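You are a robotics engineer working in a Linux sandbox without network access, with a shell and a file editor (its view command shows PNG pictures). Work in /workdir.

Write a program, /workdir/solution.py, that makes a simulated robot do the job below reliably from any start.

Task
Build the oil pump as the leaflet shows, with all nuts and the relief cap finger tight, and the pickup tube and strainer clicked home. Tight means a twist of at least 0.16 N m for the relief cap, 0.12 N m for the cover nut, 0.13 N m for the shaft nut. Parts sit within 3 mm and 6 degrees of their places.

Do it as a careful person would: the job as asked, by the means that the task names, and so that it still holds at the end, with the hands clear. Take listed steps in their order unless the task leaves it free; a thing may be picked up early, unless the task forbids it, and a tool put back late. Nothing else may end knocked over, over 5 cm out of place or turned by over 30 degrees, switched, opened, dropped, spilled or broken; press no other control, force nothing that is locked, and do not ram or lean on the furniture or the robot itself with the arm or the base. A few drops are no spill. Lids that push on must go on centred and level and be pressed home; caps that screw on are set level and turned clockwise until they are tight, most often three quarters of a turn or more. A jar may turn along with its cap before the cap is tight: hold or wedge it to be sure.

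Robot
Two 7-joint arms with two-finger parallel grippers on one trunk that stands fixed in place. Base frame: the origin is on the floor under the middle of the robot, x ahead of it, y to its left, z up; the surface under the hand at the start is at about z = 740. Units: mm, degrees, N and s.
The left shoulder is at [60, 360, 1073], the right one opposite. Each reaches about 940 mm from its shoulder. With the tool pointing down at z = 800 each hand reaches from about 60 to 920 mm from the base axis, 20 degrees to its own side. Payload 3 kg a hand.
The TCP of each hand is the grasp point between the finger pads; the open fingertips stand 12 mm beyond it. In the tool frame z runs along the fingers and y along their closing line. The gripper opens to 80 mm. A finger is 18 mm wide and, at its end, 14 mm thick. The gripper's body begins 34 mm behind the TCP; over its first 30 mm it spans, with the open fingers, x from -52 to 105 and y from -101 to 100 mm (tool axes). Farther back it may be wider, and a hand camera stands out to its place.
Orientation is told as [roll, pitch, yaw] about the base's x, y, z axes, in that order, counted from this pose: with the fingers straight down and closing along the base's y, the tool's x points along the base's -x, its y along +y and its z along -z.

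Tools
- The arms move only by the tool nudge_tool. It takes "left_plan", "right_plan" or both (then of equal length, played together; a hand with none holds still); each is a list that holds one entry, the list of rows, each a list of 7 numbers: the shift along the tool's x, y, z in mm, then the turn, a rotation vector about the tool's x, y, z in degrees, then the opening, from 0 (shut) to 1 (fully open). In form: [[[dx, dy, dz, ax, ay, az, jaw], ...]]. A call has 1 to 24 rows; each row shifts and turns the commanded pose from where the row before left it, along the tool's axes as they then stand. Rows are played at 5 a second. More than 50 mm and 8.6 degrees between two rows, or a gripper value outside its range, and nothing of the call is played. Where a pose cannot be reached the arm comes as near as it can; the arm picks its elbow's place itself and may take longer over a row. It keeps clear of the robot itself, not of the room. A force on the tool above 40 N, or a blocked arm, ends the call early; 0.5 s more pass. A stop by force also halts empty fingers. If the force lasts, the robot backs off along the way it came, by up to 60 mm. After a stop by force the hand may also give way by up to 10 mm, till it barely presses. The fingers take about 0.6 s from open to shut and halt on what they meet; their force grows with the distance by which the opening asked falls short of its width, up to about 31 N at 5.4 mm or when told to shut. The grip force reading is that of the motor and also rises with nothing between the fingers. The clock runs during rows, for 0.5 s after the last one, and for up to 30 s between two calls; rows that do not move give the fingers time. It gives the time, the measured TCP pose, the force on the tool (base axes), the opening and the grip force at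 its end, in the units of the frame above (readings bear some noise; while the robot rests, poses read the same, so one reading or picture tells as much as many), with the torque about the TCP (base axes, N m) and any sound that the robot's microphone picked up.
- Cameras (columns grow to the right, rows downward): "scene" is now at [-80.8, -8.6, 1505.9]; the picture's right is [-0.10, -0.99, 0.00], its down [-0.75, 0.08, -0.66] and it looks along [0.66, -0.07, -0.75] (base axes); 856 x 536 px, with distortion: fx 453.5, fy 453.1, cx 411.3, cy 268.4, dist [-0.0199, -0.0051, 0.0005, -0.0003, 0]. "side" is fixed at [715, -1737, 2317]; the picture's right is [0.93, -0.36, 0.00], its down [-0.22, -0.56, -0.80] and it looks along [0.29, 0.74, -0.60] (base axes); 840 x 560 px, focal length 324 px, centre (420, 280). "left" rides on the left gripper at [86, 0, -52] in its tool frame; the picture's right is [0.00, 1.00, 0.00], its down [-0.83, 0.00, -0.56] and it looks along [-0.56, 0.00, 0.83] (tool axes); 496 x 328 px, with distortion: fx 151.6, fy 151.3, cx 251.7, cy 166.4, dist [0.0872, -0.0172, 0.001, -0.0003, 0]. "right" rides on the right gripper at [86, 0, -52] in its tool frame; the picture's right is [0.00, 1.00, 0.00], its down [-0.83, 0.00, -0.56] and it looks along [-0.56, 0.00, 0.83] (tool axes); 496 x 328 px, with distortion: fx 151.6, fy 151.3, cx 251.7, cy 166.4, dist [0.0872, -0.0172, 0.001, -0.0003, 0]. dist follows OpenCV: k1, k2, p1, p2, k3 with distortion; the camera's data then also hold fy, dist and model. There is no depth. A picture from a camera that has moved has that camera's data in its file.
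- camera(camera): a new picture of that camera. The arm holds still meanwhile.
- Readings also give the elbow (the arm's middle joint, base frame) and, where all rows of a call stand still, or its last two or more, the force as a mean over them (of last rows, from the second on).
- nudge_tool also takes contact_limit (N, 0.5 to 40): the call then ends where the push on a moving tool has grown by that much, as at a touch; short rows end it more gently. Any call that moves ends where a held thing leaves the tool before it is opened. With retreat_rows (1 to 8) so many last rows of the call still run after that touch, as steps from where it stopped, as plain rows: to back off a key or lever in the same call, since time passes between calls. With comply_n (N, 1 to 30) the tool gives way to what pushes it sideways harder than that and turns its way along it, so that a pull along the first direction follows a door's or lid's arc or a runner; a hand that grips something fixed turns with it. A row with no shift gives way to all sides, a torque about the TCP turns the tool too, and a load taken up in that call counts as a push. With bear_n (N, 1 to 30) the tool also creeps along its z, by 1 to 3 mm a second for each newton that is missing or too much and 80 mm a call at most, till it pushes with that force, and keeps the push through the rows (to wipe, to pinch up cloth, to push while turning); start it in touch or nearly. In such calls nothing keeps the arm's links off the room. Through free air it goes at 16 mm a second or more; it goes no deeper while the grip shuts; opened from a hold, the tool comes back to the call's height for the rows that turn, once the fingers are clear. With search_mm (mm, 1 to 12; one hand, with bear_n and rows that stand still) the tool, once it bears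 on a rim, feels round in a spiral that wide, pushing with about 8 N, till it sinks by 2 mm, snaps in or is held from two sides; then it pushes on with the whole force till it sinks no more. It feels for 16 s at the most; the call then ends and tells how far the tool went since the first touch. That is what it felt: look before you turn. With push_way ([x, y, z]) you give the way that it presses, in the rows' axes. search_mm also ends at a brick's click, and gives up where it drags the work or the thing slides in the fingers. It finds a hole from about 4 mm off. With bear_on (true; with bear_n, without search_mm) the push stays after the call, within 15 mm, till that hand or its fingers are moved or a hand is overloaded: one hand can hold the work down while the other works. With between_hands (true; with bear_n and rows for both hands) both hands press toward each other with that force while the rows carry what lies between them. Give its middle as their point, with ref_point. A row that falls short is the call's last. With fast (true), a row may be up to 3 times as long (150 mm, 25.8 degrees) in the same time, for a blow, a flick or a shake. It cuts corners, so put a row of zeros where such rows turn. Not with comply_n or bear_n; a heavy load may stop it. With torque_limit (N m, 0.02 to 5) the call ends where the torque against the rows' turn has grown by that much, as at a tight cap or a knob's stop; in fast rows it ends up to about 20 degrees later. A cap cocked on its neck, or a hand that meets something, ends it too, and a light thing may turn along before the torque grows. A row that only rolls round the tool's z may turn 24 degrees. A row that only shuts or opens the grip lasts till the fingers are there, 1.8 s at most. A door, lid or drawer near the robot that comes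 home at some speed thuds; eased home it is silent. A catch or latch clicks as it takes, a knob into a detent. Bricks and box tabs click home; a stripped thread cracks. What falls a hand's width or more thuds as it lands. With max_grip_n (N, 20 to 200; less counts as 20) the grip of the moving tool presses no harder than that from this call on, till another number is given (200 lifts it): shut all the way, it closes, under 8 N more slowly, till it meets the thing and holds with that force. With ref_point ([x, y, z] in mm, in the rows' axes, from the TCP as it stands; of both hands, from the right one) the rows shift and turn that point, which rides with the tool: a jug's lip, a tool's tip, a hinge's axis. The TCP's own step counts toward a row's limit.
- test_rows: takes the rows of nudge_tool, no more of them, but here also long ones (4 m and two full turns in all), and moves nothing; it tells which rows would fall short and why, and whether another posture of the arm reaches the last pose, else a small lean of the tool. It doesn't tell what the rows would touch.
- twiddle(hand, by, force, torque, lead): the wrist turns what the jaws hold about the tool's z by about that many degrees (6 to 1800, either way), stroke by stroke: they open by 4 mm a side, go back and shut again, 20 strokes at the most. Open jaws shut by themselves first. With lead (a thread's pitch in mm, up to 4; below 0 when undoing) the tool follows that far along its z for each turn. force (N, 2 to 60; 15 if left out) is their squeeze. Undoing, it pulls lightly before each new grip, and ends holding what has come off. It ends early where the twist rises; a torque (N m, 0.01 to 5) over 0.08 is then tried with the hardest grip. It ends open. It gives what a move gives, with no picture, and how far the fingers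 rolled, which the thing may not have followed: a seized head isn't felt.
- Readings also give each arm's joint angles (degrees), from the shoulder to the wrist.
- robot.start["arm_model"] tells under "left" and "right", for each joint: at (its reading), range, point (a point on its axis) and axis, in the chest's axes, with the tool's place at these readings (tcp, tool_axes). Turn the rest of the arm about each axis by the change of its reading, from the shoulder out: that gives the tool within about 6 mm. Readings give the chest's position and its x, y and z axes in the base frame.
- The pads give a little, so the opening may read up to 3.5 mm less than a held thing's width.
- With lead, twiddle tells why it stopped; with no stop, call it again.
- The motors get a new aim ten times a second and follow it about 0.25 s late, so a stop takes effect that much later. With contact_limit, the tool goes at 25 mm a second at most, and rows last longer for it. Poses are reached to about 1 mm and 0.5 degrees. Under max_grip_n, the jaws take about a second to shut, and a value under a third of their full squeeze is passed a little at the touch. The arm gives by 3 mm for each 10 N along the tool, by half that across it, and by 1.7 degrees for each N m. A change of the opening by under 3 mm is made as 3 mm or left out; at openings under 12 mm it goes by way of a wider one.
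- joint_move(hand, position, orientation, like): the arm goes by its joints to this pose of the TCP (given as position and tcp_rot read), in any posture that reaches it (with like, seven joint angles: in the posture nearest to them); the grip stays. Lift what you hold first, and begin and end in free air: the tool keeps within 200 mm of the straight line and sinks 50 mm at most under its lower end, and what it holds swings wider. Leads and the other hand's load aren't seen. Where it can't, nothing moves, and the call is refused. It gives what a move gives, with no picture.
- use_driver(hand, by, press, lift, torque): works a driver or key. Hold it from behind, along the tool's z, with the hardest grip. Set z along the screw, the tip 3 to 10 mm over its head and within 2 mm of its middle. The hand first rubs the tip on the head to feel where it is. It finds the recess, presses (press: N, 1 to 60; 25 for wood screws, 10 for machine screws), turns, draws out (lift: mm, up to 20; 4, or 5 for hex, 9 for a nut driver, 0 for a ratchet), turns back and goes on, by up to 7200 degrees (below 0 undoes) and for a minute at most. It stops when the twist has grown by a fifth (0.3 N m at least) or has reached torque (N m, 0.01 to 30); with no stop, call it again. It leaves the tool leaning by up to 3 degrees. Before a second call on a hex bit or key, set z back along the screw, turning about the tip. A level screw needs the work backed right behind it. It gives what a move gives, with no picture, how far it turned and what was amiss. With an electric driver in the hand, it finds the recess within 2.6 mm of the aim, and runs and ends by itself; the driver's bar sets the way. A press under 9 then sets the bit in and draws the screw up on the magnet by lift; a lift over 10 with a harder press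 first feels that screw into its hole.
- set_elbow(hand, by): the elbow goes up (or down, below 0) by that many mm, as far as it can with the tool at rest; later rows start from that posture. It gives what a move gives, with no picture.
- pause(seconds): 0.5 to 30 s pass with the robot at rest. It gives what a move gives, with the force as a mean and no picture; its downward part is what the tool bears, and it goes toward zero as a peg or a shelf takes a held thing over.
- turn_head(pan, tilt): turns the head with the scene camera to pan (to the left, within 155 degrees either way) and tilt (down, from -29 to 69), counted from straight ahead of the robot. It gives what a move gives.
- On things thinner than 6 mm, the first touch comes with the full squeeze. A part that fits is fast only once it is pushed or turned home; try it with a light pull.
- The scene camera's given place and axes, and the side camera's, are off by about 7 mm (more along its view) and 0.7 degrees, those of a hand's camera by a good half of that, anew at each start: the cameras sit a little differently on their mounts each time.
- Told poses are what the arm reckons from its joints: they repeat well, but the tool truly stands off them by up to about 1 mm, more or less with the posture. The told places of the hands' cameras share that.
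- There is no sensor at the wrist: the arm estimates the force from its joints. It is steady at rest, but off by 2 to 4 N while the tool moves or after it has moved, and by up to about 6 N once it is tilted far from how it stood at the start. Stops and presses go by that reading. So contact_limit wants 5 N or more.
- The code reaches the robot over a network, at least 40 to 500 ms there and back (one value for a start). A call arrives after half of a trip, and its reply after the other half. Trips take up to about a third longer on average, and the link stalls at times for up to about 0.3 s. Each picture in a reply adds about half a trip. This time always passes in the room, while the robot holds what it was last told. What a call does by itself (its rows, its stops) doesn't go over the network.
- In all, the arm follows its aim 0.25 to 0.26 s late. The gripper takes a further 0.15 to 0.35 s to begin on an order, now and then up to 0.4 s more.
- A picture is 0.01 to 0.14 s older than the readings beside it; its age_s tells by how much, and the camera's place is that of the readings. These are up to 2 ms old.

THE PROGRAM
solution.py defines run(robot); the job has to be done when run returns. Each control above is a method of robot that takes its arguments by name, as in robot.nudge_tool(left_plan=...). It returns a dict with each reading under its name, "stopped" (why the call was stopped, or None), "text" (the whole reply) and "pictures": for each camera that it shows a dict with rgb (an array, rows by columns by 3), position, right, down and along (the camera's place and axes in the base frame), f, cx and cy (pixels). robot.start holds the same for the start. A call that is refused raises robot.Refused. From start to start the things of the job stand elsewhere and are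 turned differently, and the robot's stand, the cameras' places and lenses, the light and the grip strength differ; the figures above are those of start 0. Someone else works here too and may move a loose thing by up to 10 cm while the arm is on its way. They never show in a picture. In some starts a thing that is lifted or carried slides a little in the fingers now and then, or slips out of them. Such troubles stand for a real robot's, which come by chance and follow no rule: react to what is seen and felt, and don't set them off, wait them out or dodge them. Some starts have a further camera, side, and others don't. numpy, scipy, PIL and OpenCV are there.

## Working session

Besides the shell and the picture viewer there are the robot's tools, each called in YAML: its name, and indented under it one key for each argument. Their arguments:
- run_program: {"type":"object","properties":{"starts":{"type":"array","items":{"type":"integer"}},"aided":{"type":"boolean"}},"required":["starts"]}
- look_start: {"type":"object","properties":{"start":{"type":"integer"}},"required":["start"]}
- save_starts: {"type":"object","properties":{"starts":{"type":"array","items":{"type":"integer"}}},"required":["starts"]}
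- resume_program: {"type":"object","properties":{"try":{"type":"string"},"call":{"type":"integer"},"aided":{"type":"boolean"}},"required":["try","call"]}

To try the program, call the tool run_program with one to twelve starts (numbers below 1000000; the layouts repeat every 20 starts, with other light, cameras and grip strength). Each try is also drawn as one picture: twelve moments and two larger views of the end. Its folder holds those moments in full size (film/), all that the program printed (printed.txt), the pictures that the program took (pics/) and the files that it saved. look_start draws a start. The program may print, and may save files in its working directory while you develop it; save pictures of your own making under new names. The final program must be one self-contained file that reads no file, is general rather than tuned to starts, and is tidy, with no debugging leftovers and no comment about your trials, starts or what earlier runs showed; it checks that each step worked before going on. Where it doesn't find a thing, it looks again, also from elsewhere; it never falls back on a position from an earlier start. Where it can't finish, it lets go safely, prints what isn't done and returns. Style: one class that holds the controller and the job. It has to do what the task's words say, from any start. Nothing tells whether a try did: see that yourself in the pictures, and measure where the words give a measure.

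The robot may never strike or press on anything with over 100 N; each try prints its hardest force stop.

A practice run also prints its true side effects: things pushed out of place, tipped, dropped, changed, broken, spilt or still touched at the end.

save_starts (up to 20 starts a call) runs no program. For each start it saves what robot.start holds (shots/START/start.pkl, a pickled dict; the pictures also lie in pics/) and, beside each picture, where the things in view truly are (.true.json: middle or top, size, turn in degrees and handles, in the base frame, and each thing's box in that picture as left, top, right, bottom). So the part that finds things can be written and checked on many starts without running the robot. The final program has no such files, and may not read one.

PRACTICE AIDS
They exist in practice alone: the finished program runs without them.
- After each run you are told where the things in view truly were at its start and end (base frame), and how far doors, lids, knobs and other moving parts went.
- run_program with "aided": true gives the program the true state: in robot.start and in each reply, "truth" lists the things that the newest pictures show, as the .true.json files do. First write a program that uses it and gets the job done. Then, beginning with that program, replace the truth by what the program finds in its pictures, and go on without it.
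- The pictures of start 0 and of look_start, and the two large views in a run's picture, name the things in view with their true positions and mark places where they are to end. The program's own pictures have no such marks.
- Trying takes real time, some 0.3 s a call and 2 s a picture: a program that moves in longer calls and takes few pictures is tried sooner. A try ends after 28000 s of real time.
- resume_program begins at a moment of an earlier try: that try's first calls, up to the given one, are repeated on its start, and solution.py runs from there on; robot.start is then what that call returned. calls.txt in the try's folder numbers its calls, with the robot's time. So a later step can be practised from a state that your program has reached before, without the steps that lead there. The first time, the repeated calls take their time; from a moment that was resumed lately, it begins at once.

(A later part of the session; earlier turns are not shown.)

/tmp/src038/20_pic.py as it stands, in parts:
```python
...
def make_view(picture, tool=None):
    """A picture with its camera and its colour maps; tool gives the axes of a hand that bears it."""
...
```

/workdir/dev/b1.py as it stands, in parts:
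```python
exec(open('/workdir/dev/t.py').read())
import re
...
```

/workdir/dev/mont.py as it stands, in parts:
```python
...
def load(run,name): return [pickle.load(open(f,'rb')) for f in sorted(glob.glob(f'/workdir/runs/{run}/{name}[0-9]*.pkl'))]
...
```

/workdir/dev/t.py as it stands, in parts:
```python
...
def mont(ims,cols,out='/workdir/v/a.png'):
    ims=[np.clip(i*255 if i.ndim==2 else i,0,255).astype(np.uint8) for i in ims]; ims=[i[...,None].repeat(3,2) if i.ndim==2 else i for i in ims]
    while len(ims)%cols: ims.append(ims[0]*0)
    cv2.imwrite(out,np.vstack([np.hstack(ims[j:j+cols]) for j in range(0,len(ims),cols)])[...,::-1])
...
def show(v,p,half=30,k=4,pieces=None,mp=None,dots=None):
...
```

run_program:
  starts: [420,421,422,423,424,425,426,427,428,429,430,431]

```text
start 420: the program ran to its end; ended at 1491 s after 709 calls; force stops 1, the hardest at 40 N; side effects: none; picture: runs/038_start420/film.png
truly, at the start (base frame, mm): oil pump body middle [644.0, -20.0, 772.0], turned -3.0 degrees; dowel middle [624.0, 322.0, 765.0], turned -90.0 degrees; dowel middle [624.0, 272.0, 765.0], turned -90.0 degrees; long-shaft gear middle [680.0, 83.0, 790.0], turned 29.0 degrees; short-shaft gear middle [807.0, 189.0, 773.0], turned 51.0 degrees; relief plunger middle [594.0, 75.0, 753.0], turned -53.0 degrees; relief spring middle [533.0, 302.0, 758.0], turned 26.0 degrees; pump cover middle [629.0, -358.0, 752.0], turned 2.0 degrees; flanged bush middle [534.0, 242.0, 752.0], turned -78.0 degrees; flanged bush middle [495.0, 15.0, 752.0], turned 108.0 degrees; drive gear middle [705.0, -209.0, 750.0], turned -137.0 degrees; relief cap middle [545.0, 399.0, 755.0], turned -17.0 degrees; cover nut middle [500.0, -319.0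, 745.0], turned 27.0 degrees; cover nut middle [427.0, -238.0, 745.0], turned 17.0 degrees; cover nut middle [579.0, -154.0, 745.0], turned 108.0 degrees; cover nut middle [730.0, -409.0, 745.0], turned -167.0 degrees
truly, at the end (base frame, mm): oil pump body middle [644.0, -20.0, 772.0], turned -3.0 degrees; dowel middle [675.0, -30.0, 799.0], turned -75.0 degrees; dowel middle [567.0, -16.0, 781.0], turned -78.0 degrees; long-shaft gear middle [603.0, -18.0, 795.0], turned -79.0 degrees; short-shaft gear middle [639.0, -20.0, 778.0], turned 161.0 degrees; pump cover middle [622.0, -19.0, 792.0], turned -3.0 degrees; flanged bush middle [603.0, -18.0, 799.0], turned -104.0 degrees; flanged bush middle [639.0, -20.0, 799.0], turned 53.0 degrees; drive gear middle [603.0, -17.0, 822.0], turned 109.0 degrees; relief cap middle [718.0, -24.0, 796.0], turned -13.0 degrees; cover nut middle [566.0, 23.0, 796.0], turned 35.0 degrees; cover nut middle [680.0, 17.0, 796.0], turned 26.0 degrees; cover nut middle [562.0, -55.0, 796.0], turned 115.0 degrees; cover nut middle [676.0, -61.0, 796.0], turned -161.0 degrees; shaft nut middle [603.0, -18.0, 837.0], turned 94.0 degrees; pickup tube middle [638.0, 13.0, 832.0], turned -88.0 degrees
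The pump is built.

start 421: the program ran to its end; ended at 1902 s after 803 calls; force stops 0; side effects: none; picture: runs/038_start421/film.png
truly, at the start (base frame, mm): oil pump body middle [600.0, -132.0, 772.0], turned 2.0 degrees; dowel middle [530.0, 210.0, 765.0], turned -97.0 degrees; dowel middle [524.0, 161.0, 765.0], turned -97.0 degrees; long-shaft gear middle [668.0, 272.0, 790.0], turned -14.0 degrees; short-shaft gear middle [672.0, 62.0, 759.0], turned 82.0 degrees; relief plunger middle [700.0, 145.0, 753.0], turned -111.0 degrees; relief spring middle [497.0, -11.0, 758.0], turned 120.0 degrees; pump cover middle [645.0, -407.0, 752.0], turned -175.0 degrees; flanged bush middle [426.0, 211.0, 752.0], turned 115.0 degrees; flanged bush middle [748.0, -119.0, 752.0], turned 40.0 degrees; drive gear middle [427.0, -111.0, 750.0], turned -23.0 degrees; relief cap middle [427.0, 71.0, 755.0], turned -34.0 degrees; cover nut middle [553.0, -253.0, 745.0], turned -34.0 degrees; cover nut middle [524.0, -333.0, 745.0], turned 11.0 degrees; cover nut middle [411.0, -205.0, 745.0], turned -146.0 degrees; cover nut middle [517.0, -380.0, 745.0], turned -75.0 degrees
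truly, at the end (base frame, mm): oil pump body middle [600.0, -133.0, 772.0], turned 2.0 degrees; dowel middle [632.0, -141.0, 775.0], turned -94.0 degrees; dowel middle [523.0, -136.0, 775.0], turned -98.0 degrees; long-shaft gear middle [559.0, -135.0, 795.0], turned -67.0 degrees; short-shaft gear middle [595.0, -134.0, 778.0], turned 164.0 degrees; pump cover middle [577.0, -134.0, 792.0], turned 2.0 degrees; flanged bush middle [559.0, -135.0, 799.0], turned 105.0 degrees; flanged bush middle [595.0, -134.0, 799.0], turned 36.0 degrees; drive gear middle [559.0, -136.0, 822.0], turned -70.0 degrees; relief cap middle [674.0, -130.0, 796.0], turned -28.0 degrees; cover nut middle [636.0, -171.0, 796.0], turned 41.0 degrees; cover nut middle [519.0, -98.0, 796.0], turned 40.0 degrees; cover nut middle [633.0, -93.0, 796.0], turned -174.0 degrees; cover nut middle [522.0, -176.0, 796.0], turned -71.0 degrees; shaft nut middle [559.0, -135.0, 837.0], turned 156.0 degrees; pickup tube middle [591.0, -100.0, 832.0], turned -108.0 degrees
The pump is built.

start 422: the program ran to its end; ended at 1749 s after 697 calls; force stops 0; side effects: none; picture: runs/038_start422/film.png
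truly, at the start (base frame, mm): oil pump body middle [578.0, -57.0, 772.0], turned -92.0 degrees; dowel middle [480.0, 239.0, 765.0], turned -83.0 degrees; dowel middle [486.0, 189.0, 765.0], turned -83.0 degrees; long-shaft gear middle [370.0, 129.0, 790.0], turned 1.0 degrees; short-shaft gear middle [397.0, 205.0, 773.0], turned -147.0 degrees; relief plunger middle [341.0, 304.0, 753.0], turned 160.0 degrees; relief spring middle [310.0, 157.0, 758.0], turned -25.0 degrees; pump cover middle [594.0, -380.0, 752.0], turned 36.0 degrees; flanged bush middle [700.0, 288.0, 752.0], turned 92.0 degrees; flanged bush middle [636.0, 160.0, 752.0], turned -61.0 degrees; drive gear middle [503.0, -591.0, 750.0], turned 141.0 degrees; relief cap middle [289.0, 265.0, 755.0], turned 61.0 degrees; cover nut middle [433.0, -44.0, 745.0], turned 18.0 degrees; cover nut middle [340.0, -390.0, 745.0], turned -176.0 degrees; cover nut middle [316.0, -293.0, 745.0], turned 31.0 degrees; cover nut middle [285.0, -528.0, 745.0], turned -94.0 degrees
truly, at the end (base frame, mm): oil pump body middle [578.0, -58.0, 772.0], turned -92.0 degrees; dowel middle [568.0, -88.0, 775.0], turned -56.0 degrees; long-shaft gear middle [579.0, -17.0, 795.0], turned -59.0 degrees; short-shaft gear middle [578.0, -53.0, 778.0], turned -104.0 degrees; pump cover middle [579.0, -35.0, 792.0], turned -92.0 degrees; flanged bush middle [578.0, -53.0, 799.0], turned -51.0 degrees; drive gear middle [579.0, -17.0, 822.0], turned 116.0 degrees; relief cap middle [576.0, -132.0, 796.0], turned 69.0 degrees; cover nut middle [538.0, -90.0, 796.0], turned 67.0 degrees; cover nut middle [541.0, 23.0, 796.0], turned -104.0 degrees; cover nut middle [616.0, -93.0, 796.0], turned 20.0 degrees; cover nut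 middle [619.0, 21.0, 796.0], turned -114.0 degrees; shaft nut middle [579.0, -17.0, 837.0], turned 122.0 degrees; pickup tube middle [612.0, -51.0, 832.0], turned 109.0 degrees; strainer middle [612.0, -51.0, 870.0], turned -84.0 degrees; turbine shaft middle [360.0, -900.0, 836.0], turned -90.0 degrees
The pump is built.

start 423: the program ran to its end; ended at 1525 s after 758 calls; force stops 0; side effects: none; picture: runs/038_start423/film.png
truly, at the start (base frame, mm): oil pump body middle [565.0, -64.0, 772.0], turned -179.0 degrees; dowel middle [649.0, 303.0, 765.0], turned -87.0 degrees; dowel middle [652.0, 253.0, 765.0], turned -87.0 degrees; long-shaft gear middle [583.0, 68.0, 790.0], turned 115.0 degrees; short-shaft gear middle [493.0, 122.0, 773.0], turned -108.0 degrees; relief plunger middle [573.0, 135.0, 753.0], turned 139.0 degrees; relief spring middle [679.0, 29.0, 758.0], turned 111.0 degrees; pump cover middle [760.0, -169.0, 752.0], turned 99.0 degrees; flanged bush middle [526.0, 332.0, 752.0], turned -51.0 degrees; flanged bush middle [551.0, 398.0, 752.0], turned 34.0 degrees; drive gear middle [605.0, -192.0, 750.0], turned 54.0 degrees; relief cap middle [728.0, -13.0, 755.0], turned 107.0 degrees; cover nut middle [559.0, -315.0, 745.0], turned -145.0 degrees; cover nut middle [774.0, -291.0, 745.0], turned 150.0 degrees; cover nut middle [498.0, -276.0, 745.0], turned 41.0 degrees; cover nut middle [674.0, -281.0, 745.0], turned 138.0 degrees
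truly, at the end (base frame, mm): oil pump body middle [564.0, -65.0, 772.0], turned -179.0 degrees; dowel middle [534.0, -57.0, 775.0], turned -77.0 degrees; pump cover middle [588.0, -65.0, 792.0], turned -179.0 degrees; flanged bush middle [606.0, -65.0, 799.0], turned -101.0 degrees; flanged bush middle [570.0, -65.0, 799.0], turned -66.0 degrees; drive gear middle [606.0, -65.0, 822.0], turned 40.0 degrees; relief cap middle [490.0, -66.0, 796.0], turned -19.0 degrees; cover nut middle [645.0, -103.0, 796.0], turned -145.0 degrees; cover nut middle [530.0, -27.0, 796.0], turned 156.0 degrees; cover nut middle [644.0, -25.0, 796.0], turned 46.0 degrees; cover nut middle [531.0, -105.0, 796.0], turned 115.0 degrees; shaft nut middle [605.0, -65.0, 837.0], turned -36.0 degrees; pickup tube middle [574.0, -98.0, 832.0], turned -105.0 degrees; strainer middle [574.0, -98.0, 870.0], turned -18.0 degrees; turbine shaft middle [510.0, -850.0, 836.0], turned -90.0 degrees; shaft stand middle [510.0, -850.0, 750.0], turned -90.0 degrees
plunger: it slipped out of the fingers
bush: it slipped out of the fingers
The pump is built.

start 424: the program ran to its end; ended at 1621 s after 708 calls; force stops 0; side effects: none; picture: runs/038_start424/film.png
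truly, at the start (base frame, mm): oil pump body middle [627.0, -121.0, 772.0], turned 69.0 degrees; dowel middle [638.0, 255.0, 765.0], turned -90.0 degrees; dowel middle [638.0, 205.0, 765.0], turned -90.0 degrees; long-shaft gear middle [517.0, 61.0, 790.0], turned 3.0 degrees; short-shaft gear middle [461.0, 152.0, 773.0], turned -4.0 degrees; relief plunger middle [443.0, 76.0, 753.0], turned 82.0 degrees; relief spring middle [786.0, 238.0, 758.0], turned 156.0 degrees; pump cover middle [755.0, -377.0, 752.0], turned -9.0 degrees; flanged bush middle [532.0, 128.0, 752.0], turned -130.0 degrees; flanged bush middle [756.0, -2.0, 752.0], turned 84.0 degrees; drive gear middle [501.0, -293.0, 750.0], turned -61.0 degrees; relief cap middle [570.0, 297.0, 755.0], turned 103.0 degrees; cover nut middle [743.0, -237.0, 745.0], turned -83.0 degrees; cover nut middle [560.0, -441.0, 745.0], turned -131.0 degrees; cover nut middle [485.0, -66.0, 745.0], turned -54.0 degrees; cover nut middle [439.0, -79.0, 745.0], turned 38.0 degrees
truly, at the end (base frame, mm): oil pump body middle [626.0, -121.0, 772.0], turned 69.0 degrees; long-shaft gear middle [612.0, -159.0, 795.0], turned -52.0 degrees; pump cover middle [618.0, -142.0, 792.0], turned 69.0 degrees; drive gear middle [612.0, -158.0, 822.0], turned -56.0 degrees; relief cap middle [653.0, -51.0, 796.0], turned 109.0 degrees; cover nut middle [562.0, -182.0, 796.0], turned -139.0 degrees; cover nut middle [602.0, -75.0, 796.0], turned -119.0 degrees; cover nut middle [635.0, -209.0, 796.0], turned 52.0 degrees; shaft nut middle [612.0, -159.0, 837.0], turned -64.0 degrees; pickup tube middle [592.0, -116.0, 832.0], turned 169.0 degrees; strainer middle [592.0, -116.0, 870.0], turned 87.0 degrees; turbine shaft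 middle [510.0, -900.0, 836.0], turned -90.0 degrees
The pump is built.

start 425: the program ran to its end; ended at 1638 s after 697 calls; force stops 0; side effects: none; picture: runs/038_start425/film.png
truly, at the start (base frame, mm): oil pump body middle [545.0, 28.0, 772.0], turned -170.0 degrees; dowel middle [631.0, 338.0, 765.0], turned -91.0 degrees; dowel middle [631.0, 288.0, 765.0], turned -91.0 degrees; long-shaft gear middle [494.0, 308.0, 790.0], turned 22.0 degrees; short-shaft gear middle [450.0, 189.0, 773.0], turned 57.0 degrees; relief plunger middle [697.0, 46.0, 753.0], turned 96.0 degrees; relief spring middle [412.0, -13.0, 758.0], turned -26.0 degrees; pump cover middle [737.0, -255.0, 752.0], turned -114.0 degrees; flanged bush middle [556.0, 145.0, 752.0], turned 86.0 degrees; flanged bush middle [536.0, 404.0, 752.0], turned 100.0 degrees; drive gear middle [728.0, -93.0, 750.0], turned 169.0 degrees; relief cap middle [513.0, -172.0, 755.0], turned -85.0 degrees; cover nut middle [589.0, -106.0, 745.0], turned 38.0 degrees; cover nut middle [541.0, -404.0, 745.0], turned -151.0 degrees; cover nut middle [612.0, -351.0, 745.0], turned 67.0 degrees; cover nut middle [470.0, -76.0, 745.0], turned -34.0 degrees
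truly, at the end (base frame, mm): oil pump body middle [543.0, 27.0, 772.0], turned -170.0 degrees; dowel middle [511.0, 30.0, 775.0], turned -103.0 degrees; dowel middle [619.0, 40.0, 775.0], turned -78.0 degrees; pump cover middle [566.0, 31.0, 792.0], turned -170.0 degrees; flanged bush middle [548.0, 28.0, 799.0], turned -15.0 degrees; flanged bush middle [583.0, 34.0, 799.0], turned 66.0 degrees; drive gear middle [583.0, 34.0, 822.0], turned 163.0 degrees; relief cap middle [470.0, 14.0, 796.0], turned -82.0 degrees; cover nut middle [615.0, 79.0, 796.0], turned -5.0 degrees; cover nut middle [629.0, 2.0, 796.0], turned -137.0 degrees; cover nut middle [516.0, -17.0, 796.0], turned 62.0 degrees; cover nut middle [503.0, 59.0, 796.0], turned 43.0 degrees; shaft nut middle [583.0, 34.0, 837.0], turned -60.0 degrees; pickup tube middle [557.0, -4.0, 832.0], turned -132.0 degrees; strainer middle [557.0, -4.0, 870.0], turned 8.0 degrees; turbine shaft middle [510.0, -850.0, 836.0], turned -90.0 degrees
The pump is built.

start 426: the program ran to its end; ended at 1781 s after 817 calls; force stops 0; side effects: none; picture: runs/038_start426/film.png
truly, at the start (base frame, mm): oil pump body middle [614.0, -53.0, 772.0], turned -89.0 degrees; dowel middle [630.0, 322.0, 765.0], turned -96.0 degrees; dowel middle [624.0, 272.0, 765.0], turned -96.0 degrees; long-shaft gear middle [518.0, 166.0, 790.0], turned 126.0 degrees; short-shaft gear middle [738.0, -55.0, 773.0], turned -16.0 degrees; relief plunger middle [758.0, 133.0, 753.0], turned -24.0 degrees; relief spring middle [507.0, -126.0, 758.0], turned -81.0 degrees; pump cover middle [673.0, -298.0, 752.0], turned -178.0 degrees; flanged bush middle [467.0, 244.0, 752.0], turned 125.0 degrees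; flanged bush middle [549.0, 78.0, 752.0], turned -138.0 degrees; drive gear middle [758.0, -163.0, 750.0], turned -63.0 degrees; relief cap middle [857.0, 294.0, 755.0], turned 128.0 degrees; cover nut middle [469.0, 28.0, 745.0], turned -40.0 degrees; cover nut middle [443.0, -22.0, 745.0], turned -133.0 degrees; cover nut middle [645.0, -469.0, 745.0], turned -164.0 degrees; cover nut middle [464.0, -182.0, 745.0], turned 132.0 degrees
truly, at the end (base frame, mm): oil pump body middle [613.0, -54.0, 772.0], turned -89.0 degrees; dowel middle [605.0, -85.0, 775.0], turned -94.0 degrees; dowel middle [611.0, 23.0, 775.0], turned -63.0 degrees; long-shaft gear middle [612.0, -13.0, 795.0], turned 75.0 degrees; short-shaft gear middle [613.0, -49.0, 778.0], turned 21.0 degrees; pump cover middle [612.0, -31.0, 792.0], turned -89.0 degrees; flanged bush middle [612.0, -13.0, 799.0], turned 126.0 degrees; flanged bush middle [612.0, -49.0, 799.0], turned 102.0 degrees; drive gear middle [612.0, -13.0, 822.0], turned -102.0 degrees; relief cap middle [615.0, -128.0, 796.0], turned 152.0 degrees; cover nut middle [575.0, -89.0, 796.0], turned 3.0 degrees; cover nut middle [650.0, 27.0, 796.0], turned -178.0 degrees; cover nut middle [572.0, 25.0, 796.0], turned -122.0 degrees; cover nut middle [653.0, -87.0, 796.0], turned 143.0 degrees; shaft nut middle [612.0, -13.0, 837.0], turned 61.0 degrees; pickup tube middle [645.0, -45.0, 832.0], turned -178.0 degrees
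plunger: it slipped out of the fingers
bush: it slipped out of the fingers
bush: it slipped out of the fingers
bush: it slipped out of the fingers
The pump is built.

start 427: the program ran to its end; ended at 1530 s after 721 calls; force stops 0; side effects: none; picture: runs/038_start427/film.png
truly, at the start (base frame, mm): oil pump body middle [492.0, -110.0, 772.0], turned -90.0 degrees; dowel middle [589.0, 225.0, 765.0], turned -82.0 degrees; dowel middle [596.0, 176.0, 765.0], turned -82.0 degrees; long-shaft gear middle [439.0, 102.0, 790.0], turned -157.0 degrees; short-shaft gear middle [336.0, -38.0, 773.0], turned -5.0 degrees; relief plunger middle [598.0, -224.0, 753.0], turned 159.0 degrees; relief spring middle [600.0, -296.0, 758.0], turned -106.0 degrees; pump cover middle [417.0, -332.0, 752.0], turned -78.0 degrees; flanged bush middle [365.0, 19.0, 752.0], turned 108.0 degrees; flanged bush middle [483.0, 25.0, 752.0], turned 149.0 degrees; drive gear middle [634.0, -114.0, 750.0], turned 161.0 degrees; relief cap middle [377.0, -126.0, 755.0], turned -142.0 degrees; cover nut middle [542.0, -306.0, 745.0], turned -144.0 degrees; cover nut middle [384.0, -190.0, 745.0], turned 83.0 degrees; cover nut middle [530.0, -601.0, 745.0], turned -110.0 degrees; cover nut middle [533.0, -438.0, 745.0], turned 103.0 degrees
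truly, at the end (base frame, mm): oil pump body middle [491.0, -111.0, 772.0], turned -91.0 degrees; dowel middle [492.0, -34.0, 775.0], turned -44.0 degrees; dowel middle [482.0, -142.0, 775.0], turned -11.0 degrees; long-shaft gear middle [492.0, -70.0, 795.0], turned 162.0 degrees; short-shaft gear middle [491.0, -106.0, 778.0], turned 33.0 degrees; pump cover middle [492.0, -88.0, 792.0], turned -91.0 degrees; flanged bush middle [491.0, -106.0, 799.0], turned 100.0 degrees; drive gear middle [492.0, -70.0, 822.0], turned -22.0 degrees; relief cap middle [490.0, -185.0, 796.0], turned -111.0 degrees; cover nut middle [529.0, -145.0, 796.0], turned -157.0 degrees; cover nut middle [453.0, -30.0, 796.0], turned 74.0 degrees; cover nut middle [451.0, -144.0, 796.0], turned -117.0 degrees; cover nut middle [531.0, -31.0, 796.0], turned 64.0 degrees; shaft nut middle [492.0, -70.0, 837.0], turned -167.0 degrees; pickup tube middle [524.0, -104.0, 832.0], turned -90.0 degrees; strainer middle [524.0, -104.0, 870.0], turned -38.0 degrees
The pump is built.

start 428: the program ran to its end; ended at 1645 s after 716 calls; force stops 0; side effects: none; picture: runs/038_start428/film.png
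truly, at the start (base frame, mm): oil pump body middle [449.0, -90.0, 772.0], turned -3.0 degrees; dowel middle [488.0, 305.0, 765.0], turned -90.0 degrees; dowel middle [488.0, 255.0, 765.0], turned -90.0 degrees; long-shaft gear middle [516.0, 77.0, 790.0], turned -174.0 degrees; short-shaft gear middle [560.0, 392.0, 773.0], turned 156.0 degrees; relief plunger middle [649.0, 307.0, 753.0], turned 86.0 degrees; relief spring middle [365.0, 165.0, 758.0], turned -133.0 degrees; pump cover middle [553.0, -285.0, 752.0], turned -92.0 degrees; flanged bush middle [425.0, 374.0, 752.0], turned -175.0 degrees; flanged bush middle [365.0, 220.0, 752.0], turned 178.0 degrees; drive gear middle [367.0, -207.0, 750.0], turned -108.0 degrees; relief cap middle [352.0, 39.0, 755.0], turned -111.0 degrees; cover nut middle [447.0, 74.0, 745.0], turned 124.0 degrees; cover nut middle [305.0, -105.0, 745.0], turned 94.0 degrees; cover nut middle [653.0, -303.0, 745.0], turned 82.0 degrees; cover nut middle [446.0, -315.0, 745.0], turned 57.0 degrees
truly, at the end (base frame, mm): oil pump body middle [447.0, -92.0, 772.0], turned -3.0 degrees; dowel middle [478.0, -103.0, 775.0], turned -80.0 degrees; dowel middle [371.0, -88.0, 775.0], turned -74.0 degrees; long-shaft gear middle [407.0, -90.0, 795.0], turned 143.0 degrees; short-shaft gear middle [442.0, -92.0, 778.0], turned -170.0 degrees; pump cover middle [425.0, -91.0, 792.0], turned -3.0 degrees; flanged bush middle [442.0, -92.0, 799.0], turned -178.0 degrees; flanged bush middle [407.0, -90.0, 799.0], turned 165.0 degrees; drive gear middle [407.0, -90.0, 822.0], turned -34.0 degrees; relief cap middle [521.0, -96.0, 796.0], turned -144.0 degrees; cover nut middle [483.0, -55.0, 796.0], turned 115.0 degrees; cover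 nut middle [479.0, -133.0, 796.0], turned -148.0 degrees; cover nut middle [369.0, -49.0, 796.0], turned 152.0 degrees; cover nut middle [365.0, -127.0, 796.0], turned 42.0 degrees; shaft nut middle [407.0, -90.0, 837.0], turned -103.0 degrees; pickup tube middle [442.0, -59.0, 832.0], turned -92.0 degrees
The pump is built.

start 429: the program ran to its end; ended at 1543 s after 698 calls; force stops 0; side effects: none; picture: runs/038_start429/film.png
truly, at the start (base frame, mm): oil pump body middle [487.0, -118.0, 772.0], turned -154.0 degrees; dowel middle [523.0, 366.0, 765.0], turned -88.0 degrees; dowel middle [524.0, 316.0, 765.0], turned -88.0 degrees; long-shaft gear middle [727.0, 264.0, 790.0], turned -87.0 degrees; short-shaft gear middle [677.0, 3.0, 773.0], turned 57.0 degrees; relief plunger middle [853.0, 304.0, 753.0], turned 55.0 degrees; relief spring middle [507.0, 102.0, 758.0], turned -82.0 degrees; pump cover middle [674.0, -305.0, 752.0], turned 87.0 degrees; flanged bush middle [419.0, 246.0, 752.0], turned -46.0 degrees; flanged bush middle [557.0, 15.0, 752.0], turned 169.0 degrees; drive gear middle [436.0, 63.0, 750.0], turned -118.0 degrees; relief cap middle [742.0, 129.0, 755.0], turned 132.0 degrees; cover nut middle [748.0, -111.0, 745.0], turned 59.0 degrees; cover nut middle [410.0, -358.0, 745.0], turned 60.0 degrees; cover nut middle [510.0, -279.0, 745.0], turned -145.0 degrees; cover nut middle [643.0, -149.0, 745.0], turned -180.0 degrees
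truly, at the end (base frame, mm): oil pump body middle [486.0, -119.0, 772.0], turned -155.0 degrees; dowel middle [454.0, -124.0, 775.0], turned -92.0 degrees; dowel middle [555.0, -86.0, 775.0], turned -96.0 degrees; long-shaft gear middle [523.0, -102.0, 795.0], turned -84.0 degrees; short-shaft gear middle [491.0, -117.0, 778.0], turned 42.0 degrees; pump cover middle [506.0, -109.0, 792.0], turned -155.0 degrees; flanged bush middle [490.0, -117.0, 799.0], turned -138.0 degrees; drive gear middle [523.0, -102.0, 822.0], turned 96.0 degrees; relief cap middle [419.0, -151.0, 796.0], turned 165.0 degrees; cover nut middle [439.0, -98.0, 796.0], turned 3.0 degrees; cover nut middle [575.0, -120.0, 796.0], turned 47.0 degrees; cover nut middle [472.0, -169.0, 796.0], turned -155.0 degrees; cover nut middle [542.0, -50.0, 796.0], turned 134.0 degrees; shaft nut middle [523.0, -102.0, 837.0], turned 104.0 degrees; pickup tube middle [507.0, -146.0, 832.0], turned 96.0 degrees; strainer middle [507.0, -146.0, 870.0], turned -69.0 degrees
The pump is built.

start 430: the program ran to its end; ended at 1574 s after 718 calls; force stops 0; side effects: none; picture: runs/038_start430/film.png
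truly, at the start (base frame, mm): oil pump body middle [707.0, -81.0, 772.0], turned -128.0 degrees; dowel middle [609.0, 240.0, 765.0], turned -98.0 degrees; dowel middle [603.0, 190.0, 765.0], turned -98.0 degrees; long-shaft gear middle [468.0, 266.0, 790.0], turned -98.0 degrees; short-shaft gear middle [551.0, -53.0, 773.0], turned -85.0 degrees; relief plunger middle [777.0, 224.0, 753.0], turned -3.0 degrees; relief spring middle [461.0, -1.0, 758.0], turned 0.0 degrees; pump cover middle [634.0, -494.0, 752.0], turned 5.0 degrees; flanged bush middle [496.0, -46.0, 752.0], turned -82.0 degrees; flanged bush middle [455.0, 209.0, 752.0], turned -53.0 degrees; drive gear middle [649.0, -361.0, 750.0], turned 160.0 degrees; relief cap middle [477.0, -116.0, 755.0], turned 52.0 degrees; cover nut middle [562.0, -401.0, 745.0], turned 179.0 degrees; cover nut middle [451.0, -256.0, 745.0], turned 99.0 degrees; cover nut middle [520.0, -176.0, 745.0], turned -141.0 degrees; cover nut middle [683.0, -257.0, 745.0], turned 26.0 degrees
truly, at the end (base frame, mm): oil pump body middle [707.0, -83.0, 772.0], turned -127.0 degrees; long-shaft gear middle [732.0, -50.0, 795.0], turned -151.0 degrees; short-shaft gear middle [710.0, -79.0, 778.0], turned -50.0 degrees; pump cover middle [721.0, -64.0, 792.0], turned -127.0 degrees; flanged bush middle [710.0, -79.0, 799.0], turned -41.0 degrees; drive gear middle [731.0, -50.0, 822.0], turned 25.0 degrees; relief cap middle [662.0, -141.0, 796.0], turned 92.0 degrees; cover nut middle [725.0, 5.0, 796.0], turned 95.0 degrees; cover nut middle [717.0, -133.0, 796.0], turned -135.0 degrees; cover nut middle [655.0, -86.0, 796.0], turned -34.0 degrees; shaft nut middle [731.0, -50.0, 837.0], turned -170.0 degrees; pickup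 tube middle [738.0, -96.0, 832.0], turned -72.0 degrees; strainer middle [738.0, -96.0, 870.0], turned 87.0 degrees; turbine shaft middle [510.0, -900.0, 836.0], turned -90.0 degrees
The pump is built.

start 431: the program ran to its end; ended at 1641 s after 745 calls; force stops 0; side effects: none; picture: runs/038_start431/film.png
truly, at the start (base frame, mm): oil pump body middle [685.0, -114.0, 772.0], turned -78.0 degrees; dowel middle [581.0, 221.0, 765.0], turned -95.0 degrees; dowel middle [576.0, 171.0, 765.0], turned -95.0 degrees; long-shaft gear middle [437.0, 215.0, 790.0], turned -98.0 degrees; short-shaft gear middle [567.0, -114.0, 773.0], turned 112.0 degrees; relief plunger middle [505.0, 228.0, 753.0], turned 97.0 degrees; relief spring middle [768.0, 150.0, 758.0], turned 97.0 degrees; pump cover middle [704.0, -494.0, 752.0], turned 42.0 degrees; flanged bush middle [459.0, -41.0, 752.0], turned 21.0 degrees; flanged bush middle [409.0, -89.0, 752.0], turned 7.0 degrees; drive gear middle [567.0, -309.0, 750.0], turned -160.0 degrees; relief cap middle [438.0, 95.0, 755.0], turned 0.0 degrees; cover nut middle [478.0, -127.0, 745.0], turned 153.0 degrees; cover nut middle [742.0, -286.0, 745.0], turned -120.0 degrees; cover nut middle [687.0, -258.0, 745.0], turned -88.0 degrees; cover nut middle [642.0, -245.0, 745.0], turned -84.0 degrees
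truly, at the end (base frame, mm): oil pump body middle [684.0, -114.0, 772.0], turned -78.0 degrees; long-shaft gear middle [676.0, -74.0, 795.0], turned -120.0 degrees; pump cover middle [680.0, -92.0, 792.0], turned -78.0 degrees; flanged bush middle [683.0, -110.0, 799.0], turned 9.0 degrees; drive gear middle [677.0, -74.0, 822.0], turned 58.0 degrees; relief cap middle [699.0, -187.0, 796.0], turned 22.0 degrees; cover nut middle [730.0, -140.0, 796.0], turned 134.0 degrees; cover nut middle [630.0, -44.0, 796.0], turned -95.0 degrees; cover nut middle [707.0, -28.0, 796.0], turned -166.0 degrees; cover nut middle [653.0, -155.0, 796.0], turned -105.0 degrees; shaft nut middle [676.0, -74.0, 837.0], turned -106.0 degrees; pickup tube middle [715.0, -100.0, 832.0], turned 154.0 degrees; strainer middle [715.0, -100.0, 870.0], turned -30.0 degrees
The pump is built.
```

```bash
cd /workdir; ls runs/038_start420 runs/038_start420/film; ls runs/038_start420/pics | wc -l; head -5 runs/038_start420/calls.txt | cut -c1-300; grep -n -i "force\|stop" runs/038_start420/calls.txt | head -20 | cut -c1-300
```

```text
runs/038_start420:
calls.txt
film
film.png
pics
printed.txt
solution.py

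runs/038_start420/film:
00_0s.png
01_34s.png
02_89s.png
03_168s.png
04_235s.png
05_330s.png
06_533s.png
07_736s.png
08_911s.png
09_1073s.png
10_1327s.png
11_1491s.png
190
1 2.4 s nudge_tool
2 4.6 s nudge_tool
3 4.7 s camera
4 6.2 s nudge_tool
5 6.2 s camera
```

View /workdir/runs/038_start420/film.png

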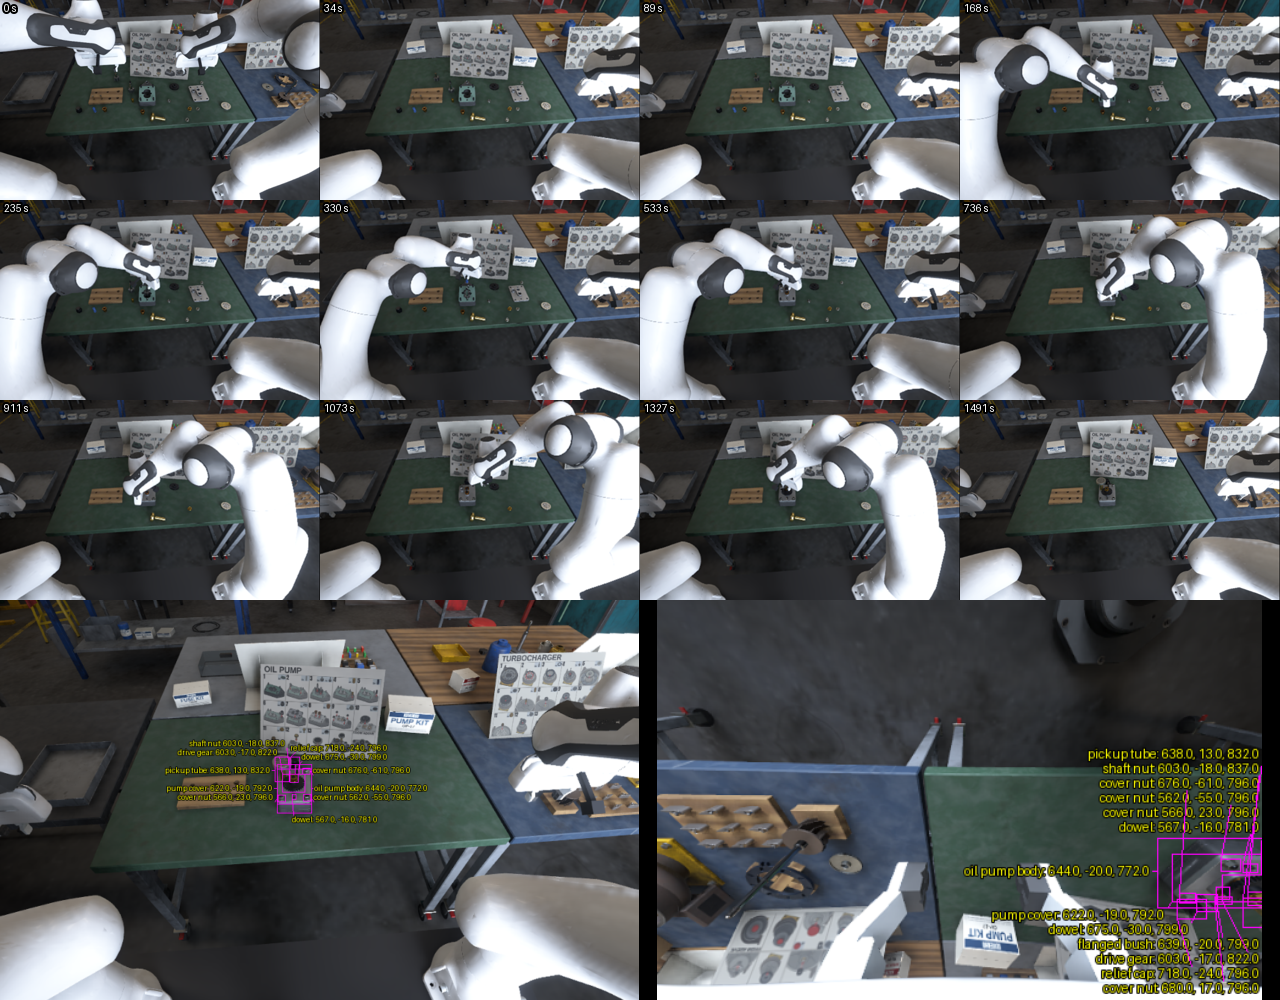

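```bash
cd /workdir; ls runs/038_start420/pics | tail -130 | grep png | tr '\n' ' '; cat runs/038_start420/pics/$(ls runs/038_start420/pics | grep json | tail -1); grep camera runs/038_start420/calls.txt | tail -60 | awk '{printf "%s:%s ",$1,$2}'
```

```text
069_left.png 073_right.png 076_right.png 079_right.png 082_right.png 084_right.png 086_right.png 090_left.png 092_left.png 097_left.png 112_left.png 114_left.png 116_left.png 119_left.png 123_left.png 135_left.png 137_left.png 142_left.png 155_left.png 157_left.png 160_left.png 162_left.png 166_left.png 180_left.png 182_left.png 186_left.png 195_left.png 197_left.png 202_left.png 213_left.png 215_left.png 219_left.png 249_right.png 251_right.png 253_right.png 269_left.png 272_left.png 276_left.png 289_left.png 291_left.png 295_left.png 306_left.png 308_left.png 312_left.png 390_right.png 392_right.png 397_right.png 473_right.png 475_right.png 479_right.png 553_right.png 555_right.png 560_right.png 633_right.png 635_right.png 639_right.png 658_right.png 660_right.png 664_right.png 719_right.png 721_right.png 723_right.png 743_right.png 745_right.png 747_right.png {"position": [506.2, -583.0, 832.3], "right": [-1.0, 0.0026, 0.0035], "down": [0.0041, 0.8259, 0.5637], "along": [-0.0015, 0.5637, -0.8259], "f": 151.6, "cx": 251.7, "cy": 166.4, "fy": 151.3, "dist": [0.0872, -0.0172, 0.001, -0.0003, 0], "model": "radial", "age_s": 0.02}69:105.0 71:108.2 74:144.4 76:146.3 80:154.1 92:182.1 94:183.9 96:185.1 98:186.7 102:193.3 112:213.0 114:216.3 118:222.1 130:244.6 132:247.1 134:248.3 136:250.8 140:256.4 152:281.1 154:285.3 158:292.3 166:307.6 168:309.3 172:315.4 182:334.5 184:336.6 188:343.5 214:413.7 216:416.6 218:418.1 233:470.1 235:473.1 239:479.5 251:508.0 253:511.8 257:519.2 267:539.5 269:541.1 273:546.4 346:716.5 348:720.3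 353:728.2 425:892.0 427:893.5 431:899.3 502:1063.0 504:1065.9 508:1073.1 579:1231.4 581:1233.2 585:1239.8 603:1274.8 605:1277.0 609:1284.1 662:1421.3 664:1423.4 666:1425.5 686:1457.4 688:1460.6 690:1462.4 
```

```bash
cd /workdir; cat > dev/crop.py <<'E'
exec(open('/workdir/dev/t.py').read())
import json
r=sys.argv[1]; C=np.array(eval(sys.argv[2]),float); ims=[]
for n in sys.argv[3:]:
    f=glob.glob(f'/workdir/runs/{r}/pics/{int(n):03d}_*.png')[0]; d=json.load(open(f[:-4]+'.json')); d['rgb']=cv2.imread(f)[...,::-1]
    v=make_view(d); z=(C-v.place)@v.axes[2]; half=min(95*v.focal[0]/z,150); im=show(v,C,half,200/half)[:398,:398].copy()
    cv2.putText(im,str(n),(5,20),0,.7,(255,255,0),2); ims.append(im)
mont(ims,4)
E
python dev/crop.py 038_start420 "621,-19,790" 142 166 186 202 219 249 276 295 312 397 479 560
```

```text
(no output)
```

View /workdir/v/a.png

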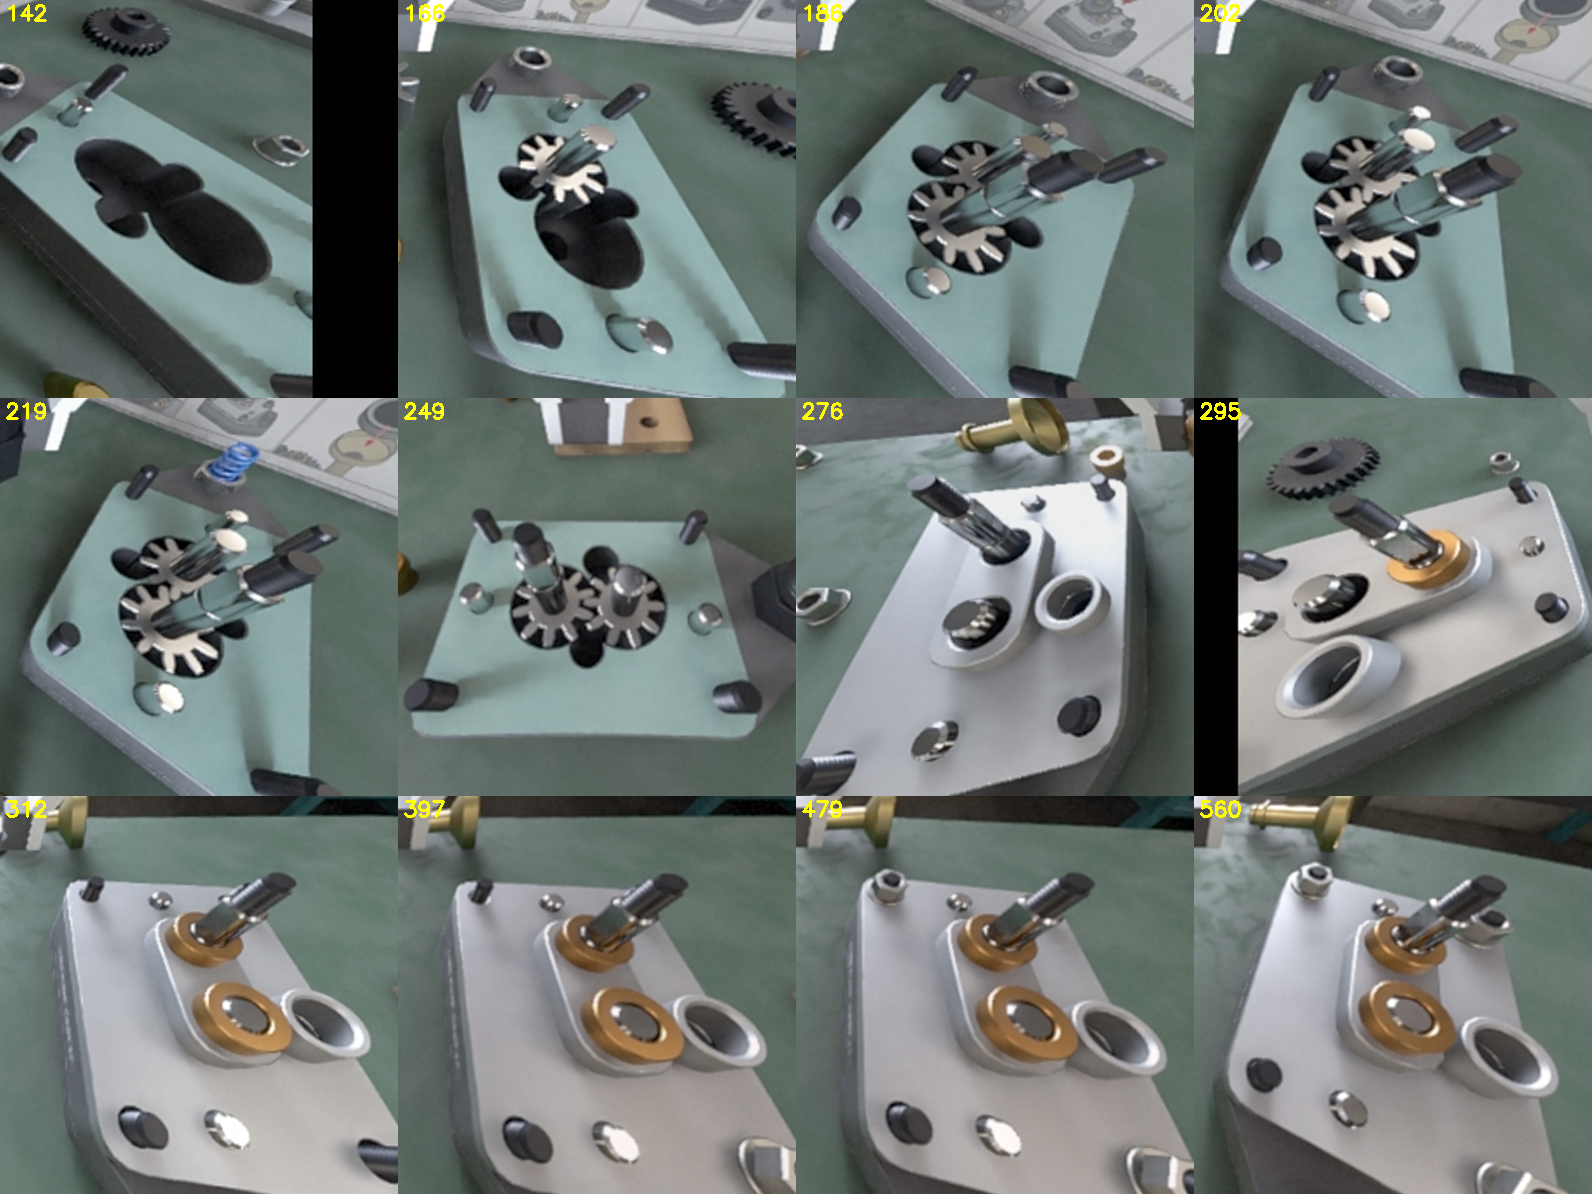

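```bash
cd /workdir; python dev/crop.py 038_start420 "621,-19,790" 633 639 658 664 719 721 743 745; sed -n '606,712p' runs/038_start420/calls.txt | awk '{printf "%s:%s%s ",$1,$2,substr($4,1,1)}'; python - <<'E'
import cv2
a=cv2.imread('/workdir/runs/038_start420/film/11_1491s.png'); print(a.shape)
E
```

```text
606:1279.5n 607:1281.2n 608:1284.0n 609:1284.1c 610:1285.8n 611:1286.8n 612:1288.6n 613:1293.7n 614:1300.3n 615:1306.7n 616:1313.4n 617:1320.0n 618:1326.8n 619:1332.8n 620:1339.0n 621:1345.4n 622:1350.2n 623:1351.2n 624:1355.1n 625:1355.9n 626:1357.7n 627:1360.1n 628:1361.4n 629:1366.6n 630:1367.9n 631:1370.3n 632:1371.3n 633:1372.3n 634:1373.3n 635:1374.2n 636:1375.3p 637:1376.9n 638:1379.1n 639:1380.7n 640:1381.6n 641:1382.7p 642:1383.9n 643:1385.3n 644:1386.3n 645:1387.3p 646:1388.5n 647:1390.1n 648:1391.1n 649:1394.1n 650:1396.0n 651:1397.1p 652:1398.3n 653:1399.1n 654:1403.6n 655:1404.6n 656:1406.8j 657:1408.4n 658:1409.9n 659:1413.8n 660:1416.3j 661:1421.3n 662:1421.3c 663:1423.4n 664:1423.4c 665:1425.4n 666:1425.5c 667:1428.3n 668:1430.0n 669:1433.7n 670:1435.5n 671:1437.6n 672:1441.2n 673:1442.5n 674:1443.3n 675:1444.1n 676:1444.9n 677:1445.7n 678:1446.5n 679:1447.3n 680:1448.5n 681:1451.0n 682:1452.2n 683:1454.6n 684:1455.6n 685:1457.3n 686:1457.4c 687:1460.5n 688:1460.6c 689:1462.3n 690:1462.4c 691:1464.2n 692:1466.2n 693:1470.3n 694:1471.3n 695:1473.9n 696:1474.7n 697:1475.5n 698:1476.2n 699:1477.0n 700:1477.8n 701:1478.6n 702:1479.4n 703:1480.2n 704:1481.4n 705:1482.4n 706:1483.6n 707:1486.1n 708:1487.1n 709:1491.3n (400, 640, 3)
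```

View /workdir/v/a.png

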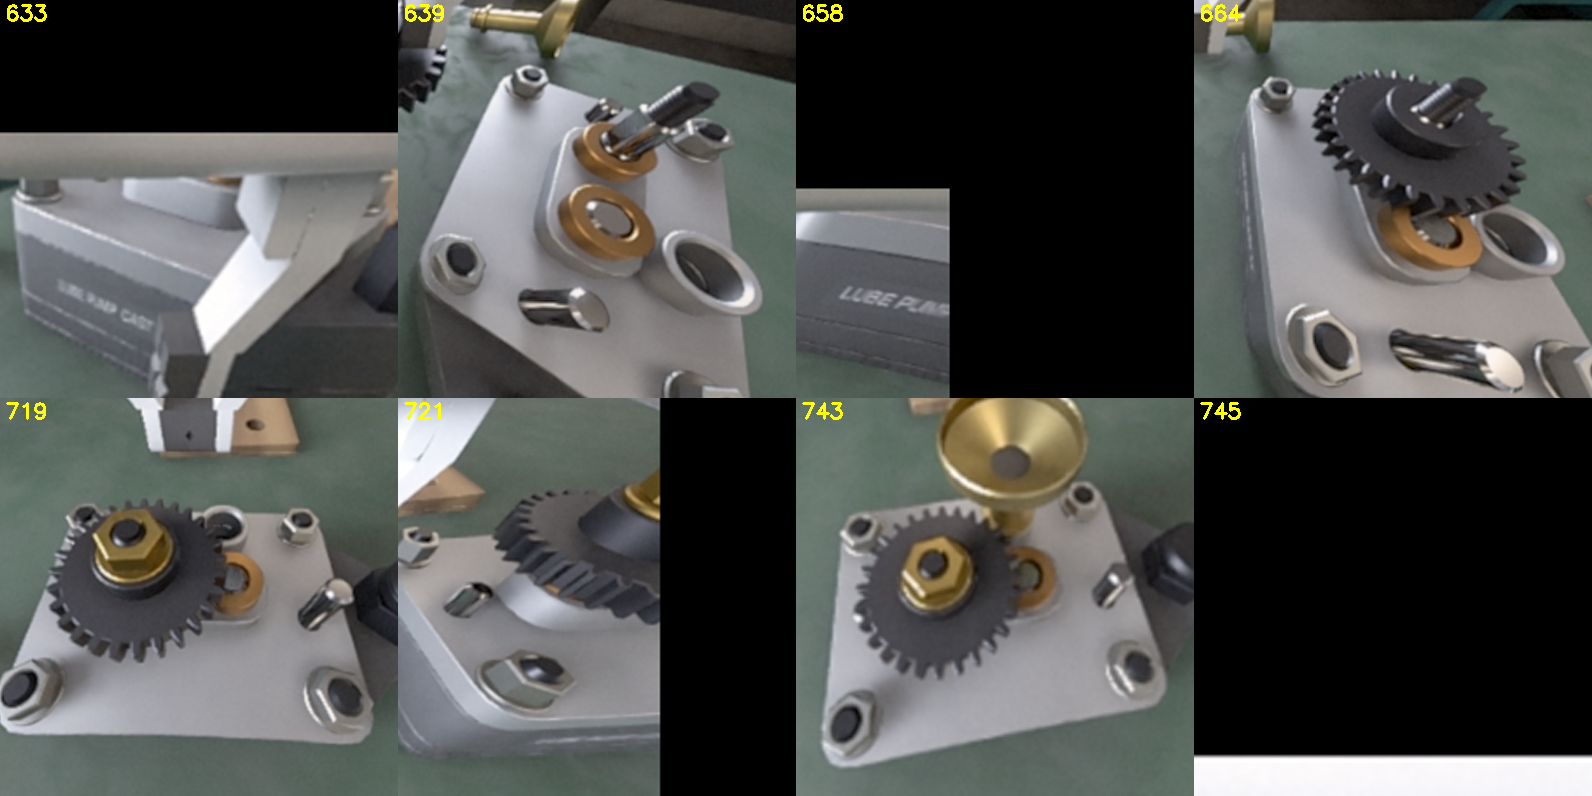

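```bash
cd /workdir; for r in runs/03[467]_*; do awk -v r=${r: -3} '/^> FIT/{f=$3" "$4" "$5} /^> tighten/{f=f" T"} /above 40|over 40|overload|blocked|backed/{print r,f,substr($0,1,330)}' $r/log.txt; done | sed -E "s/ j\[[^]]*\]//" | head -30; sed -n '500,582p' runs/038_start420/calls.txt | awk '{printf "%s:%s%s ",$1,$2,substr($4,1,1)}'
```

```text
500:1058.3n 501:1062.8n 502:1063.0c 503:1065.8n 504:1065.9c 505:1067.5n 506:1068.7n 507:1073.0n 508:1073.1c 509:1075.3n 510:1076.3n 511:1078.3n 512:1080.0n 513:1084.3n 514:1088.1n 515:1091.4n 516:1094.7n 517:1098.0n 518:1101.4n 519:1104.8n 520:1108.0n 521:1111.4n 522:1114.8n 523:1118.0n 524:1121.6n 525:1124.9n 526:1128.7n 527:1132.2n 528:1135.6n 529:1138.8n 530:1142.2n 531:1145.3n 532:1148.8n 533:1152.0n 534:1155.4n 535:1158.8n 536:1162.2n 537:1165.6n 538:1169.1n 539:1172.2n 540:1176.1n 541:1179.5n 542:1182.9n 543:1186.5n 544:1190.3n 545:1191.5n 546:1192.7n 547:1194.1n 548:1195.1n 549:1196.1n 550:1197.2p 551:1198.3n 552:1199.9n 553:1200.9n 554:1202.1n 555:1203.3n 556:1204.8n 557:1205.8n 558:1206.8n 559:1207.8n 560:1208.8n 561:1210.0n 562:1211.2n 563:1212.8n 564:1213.8n 565:1214.7n 566:1215.7n 567:1216.7n 568:1217.7n 569:1219.0n 570:1220.5n 571:1221.5n 572:1222.5n 573:1223.6p 574:1224.8n 575:1226.4n 576:1227.4p 577:1228.6n 578:1231.3n 579:1231.4c 580:1233.2n 581:1233.2c 582:1234.9n 
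```

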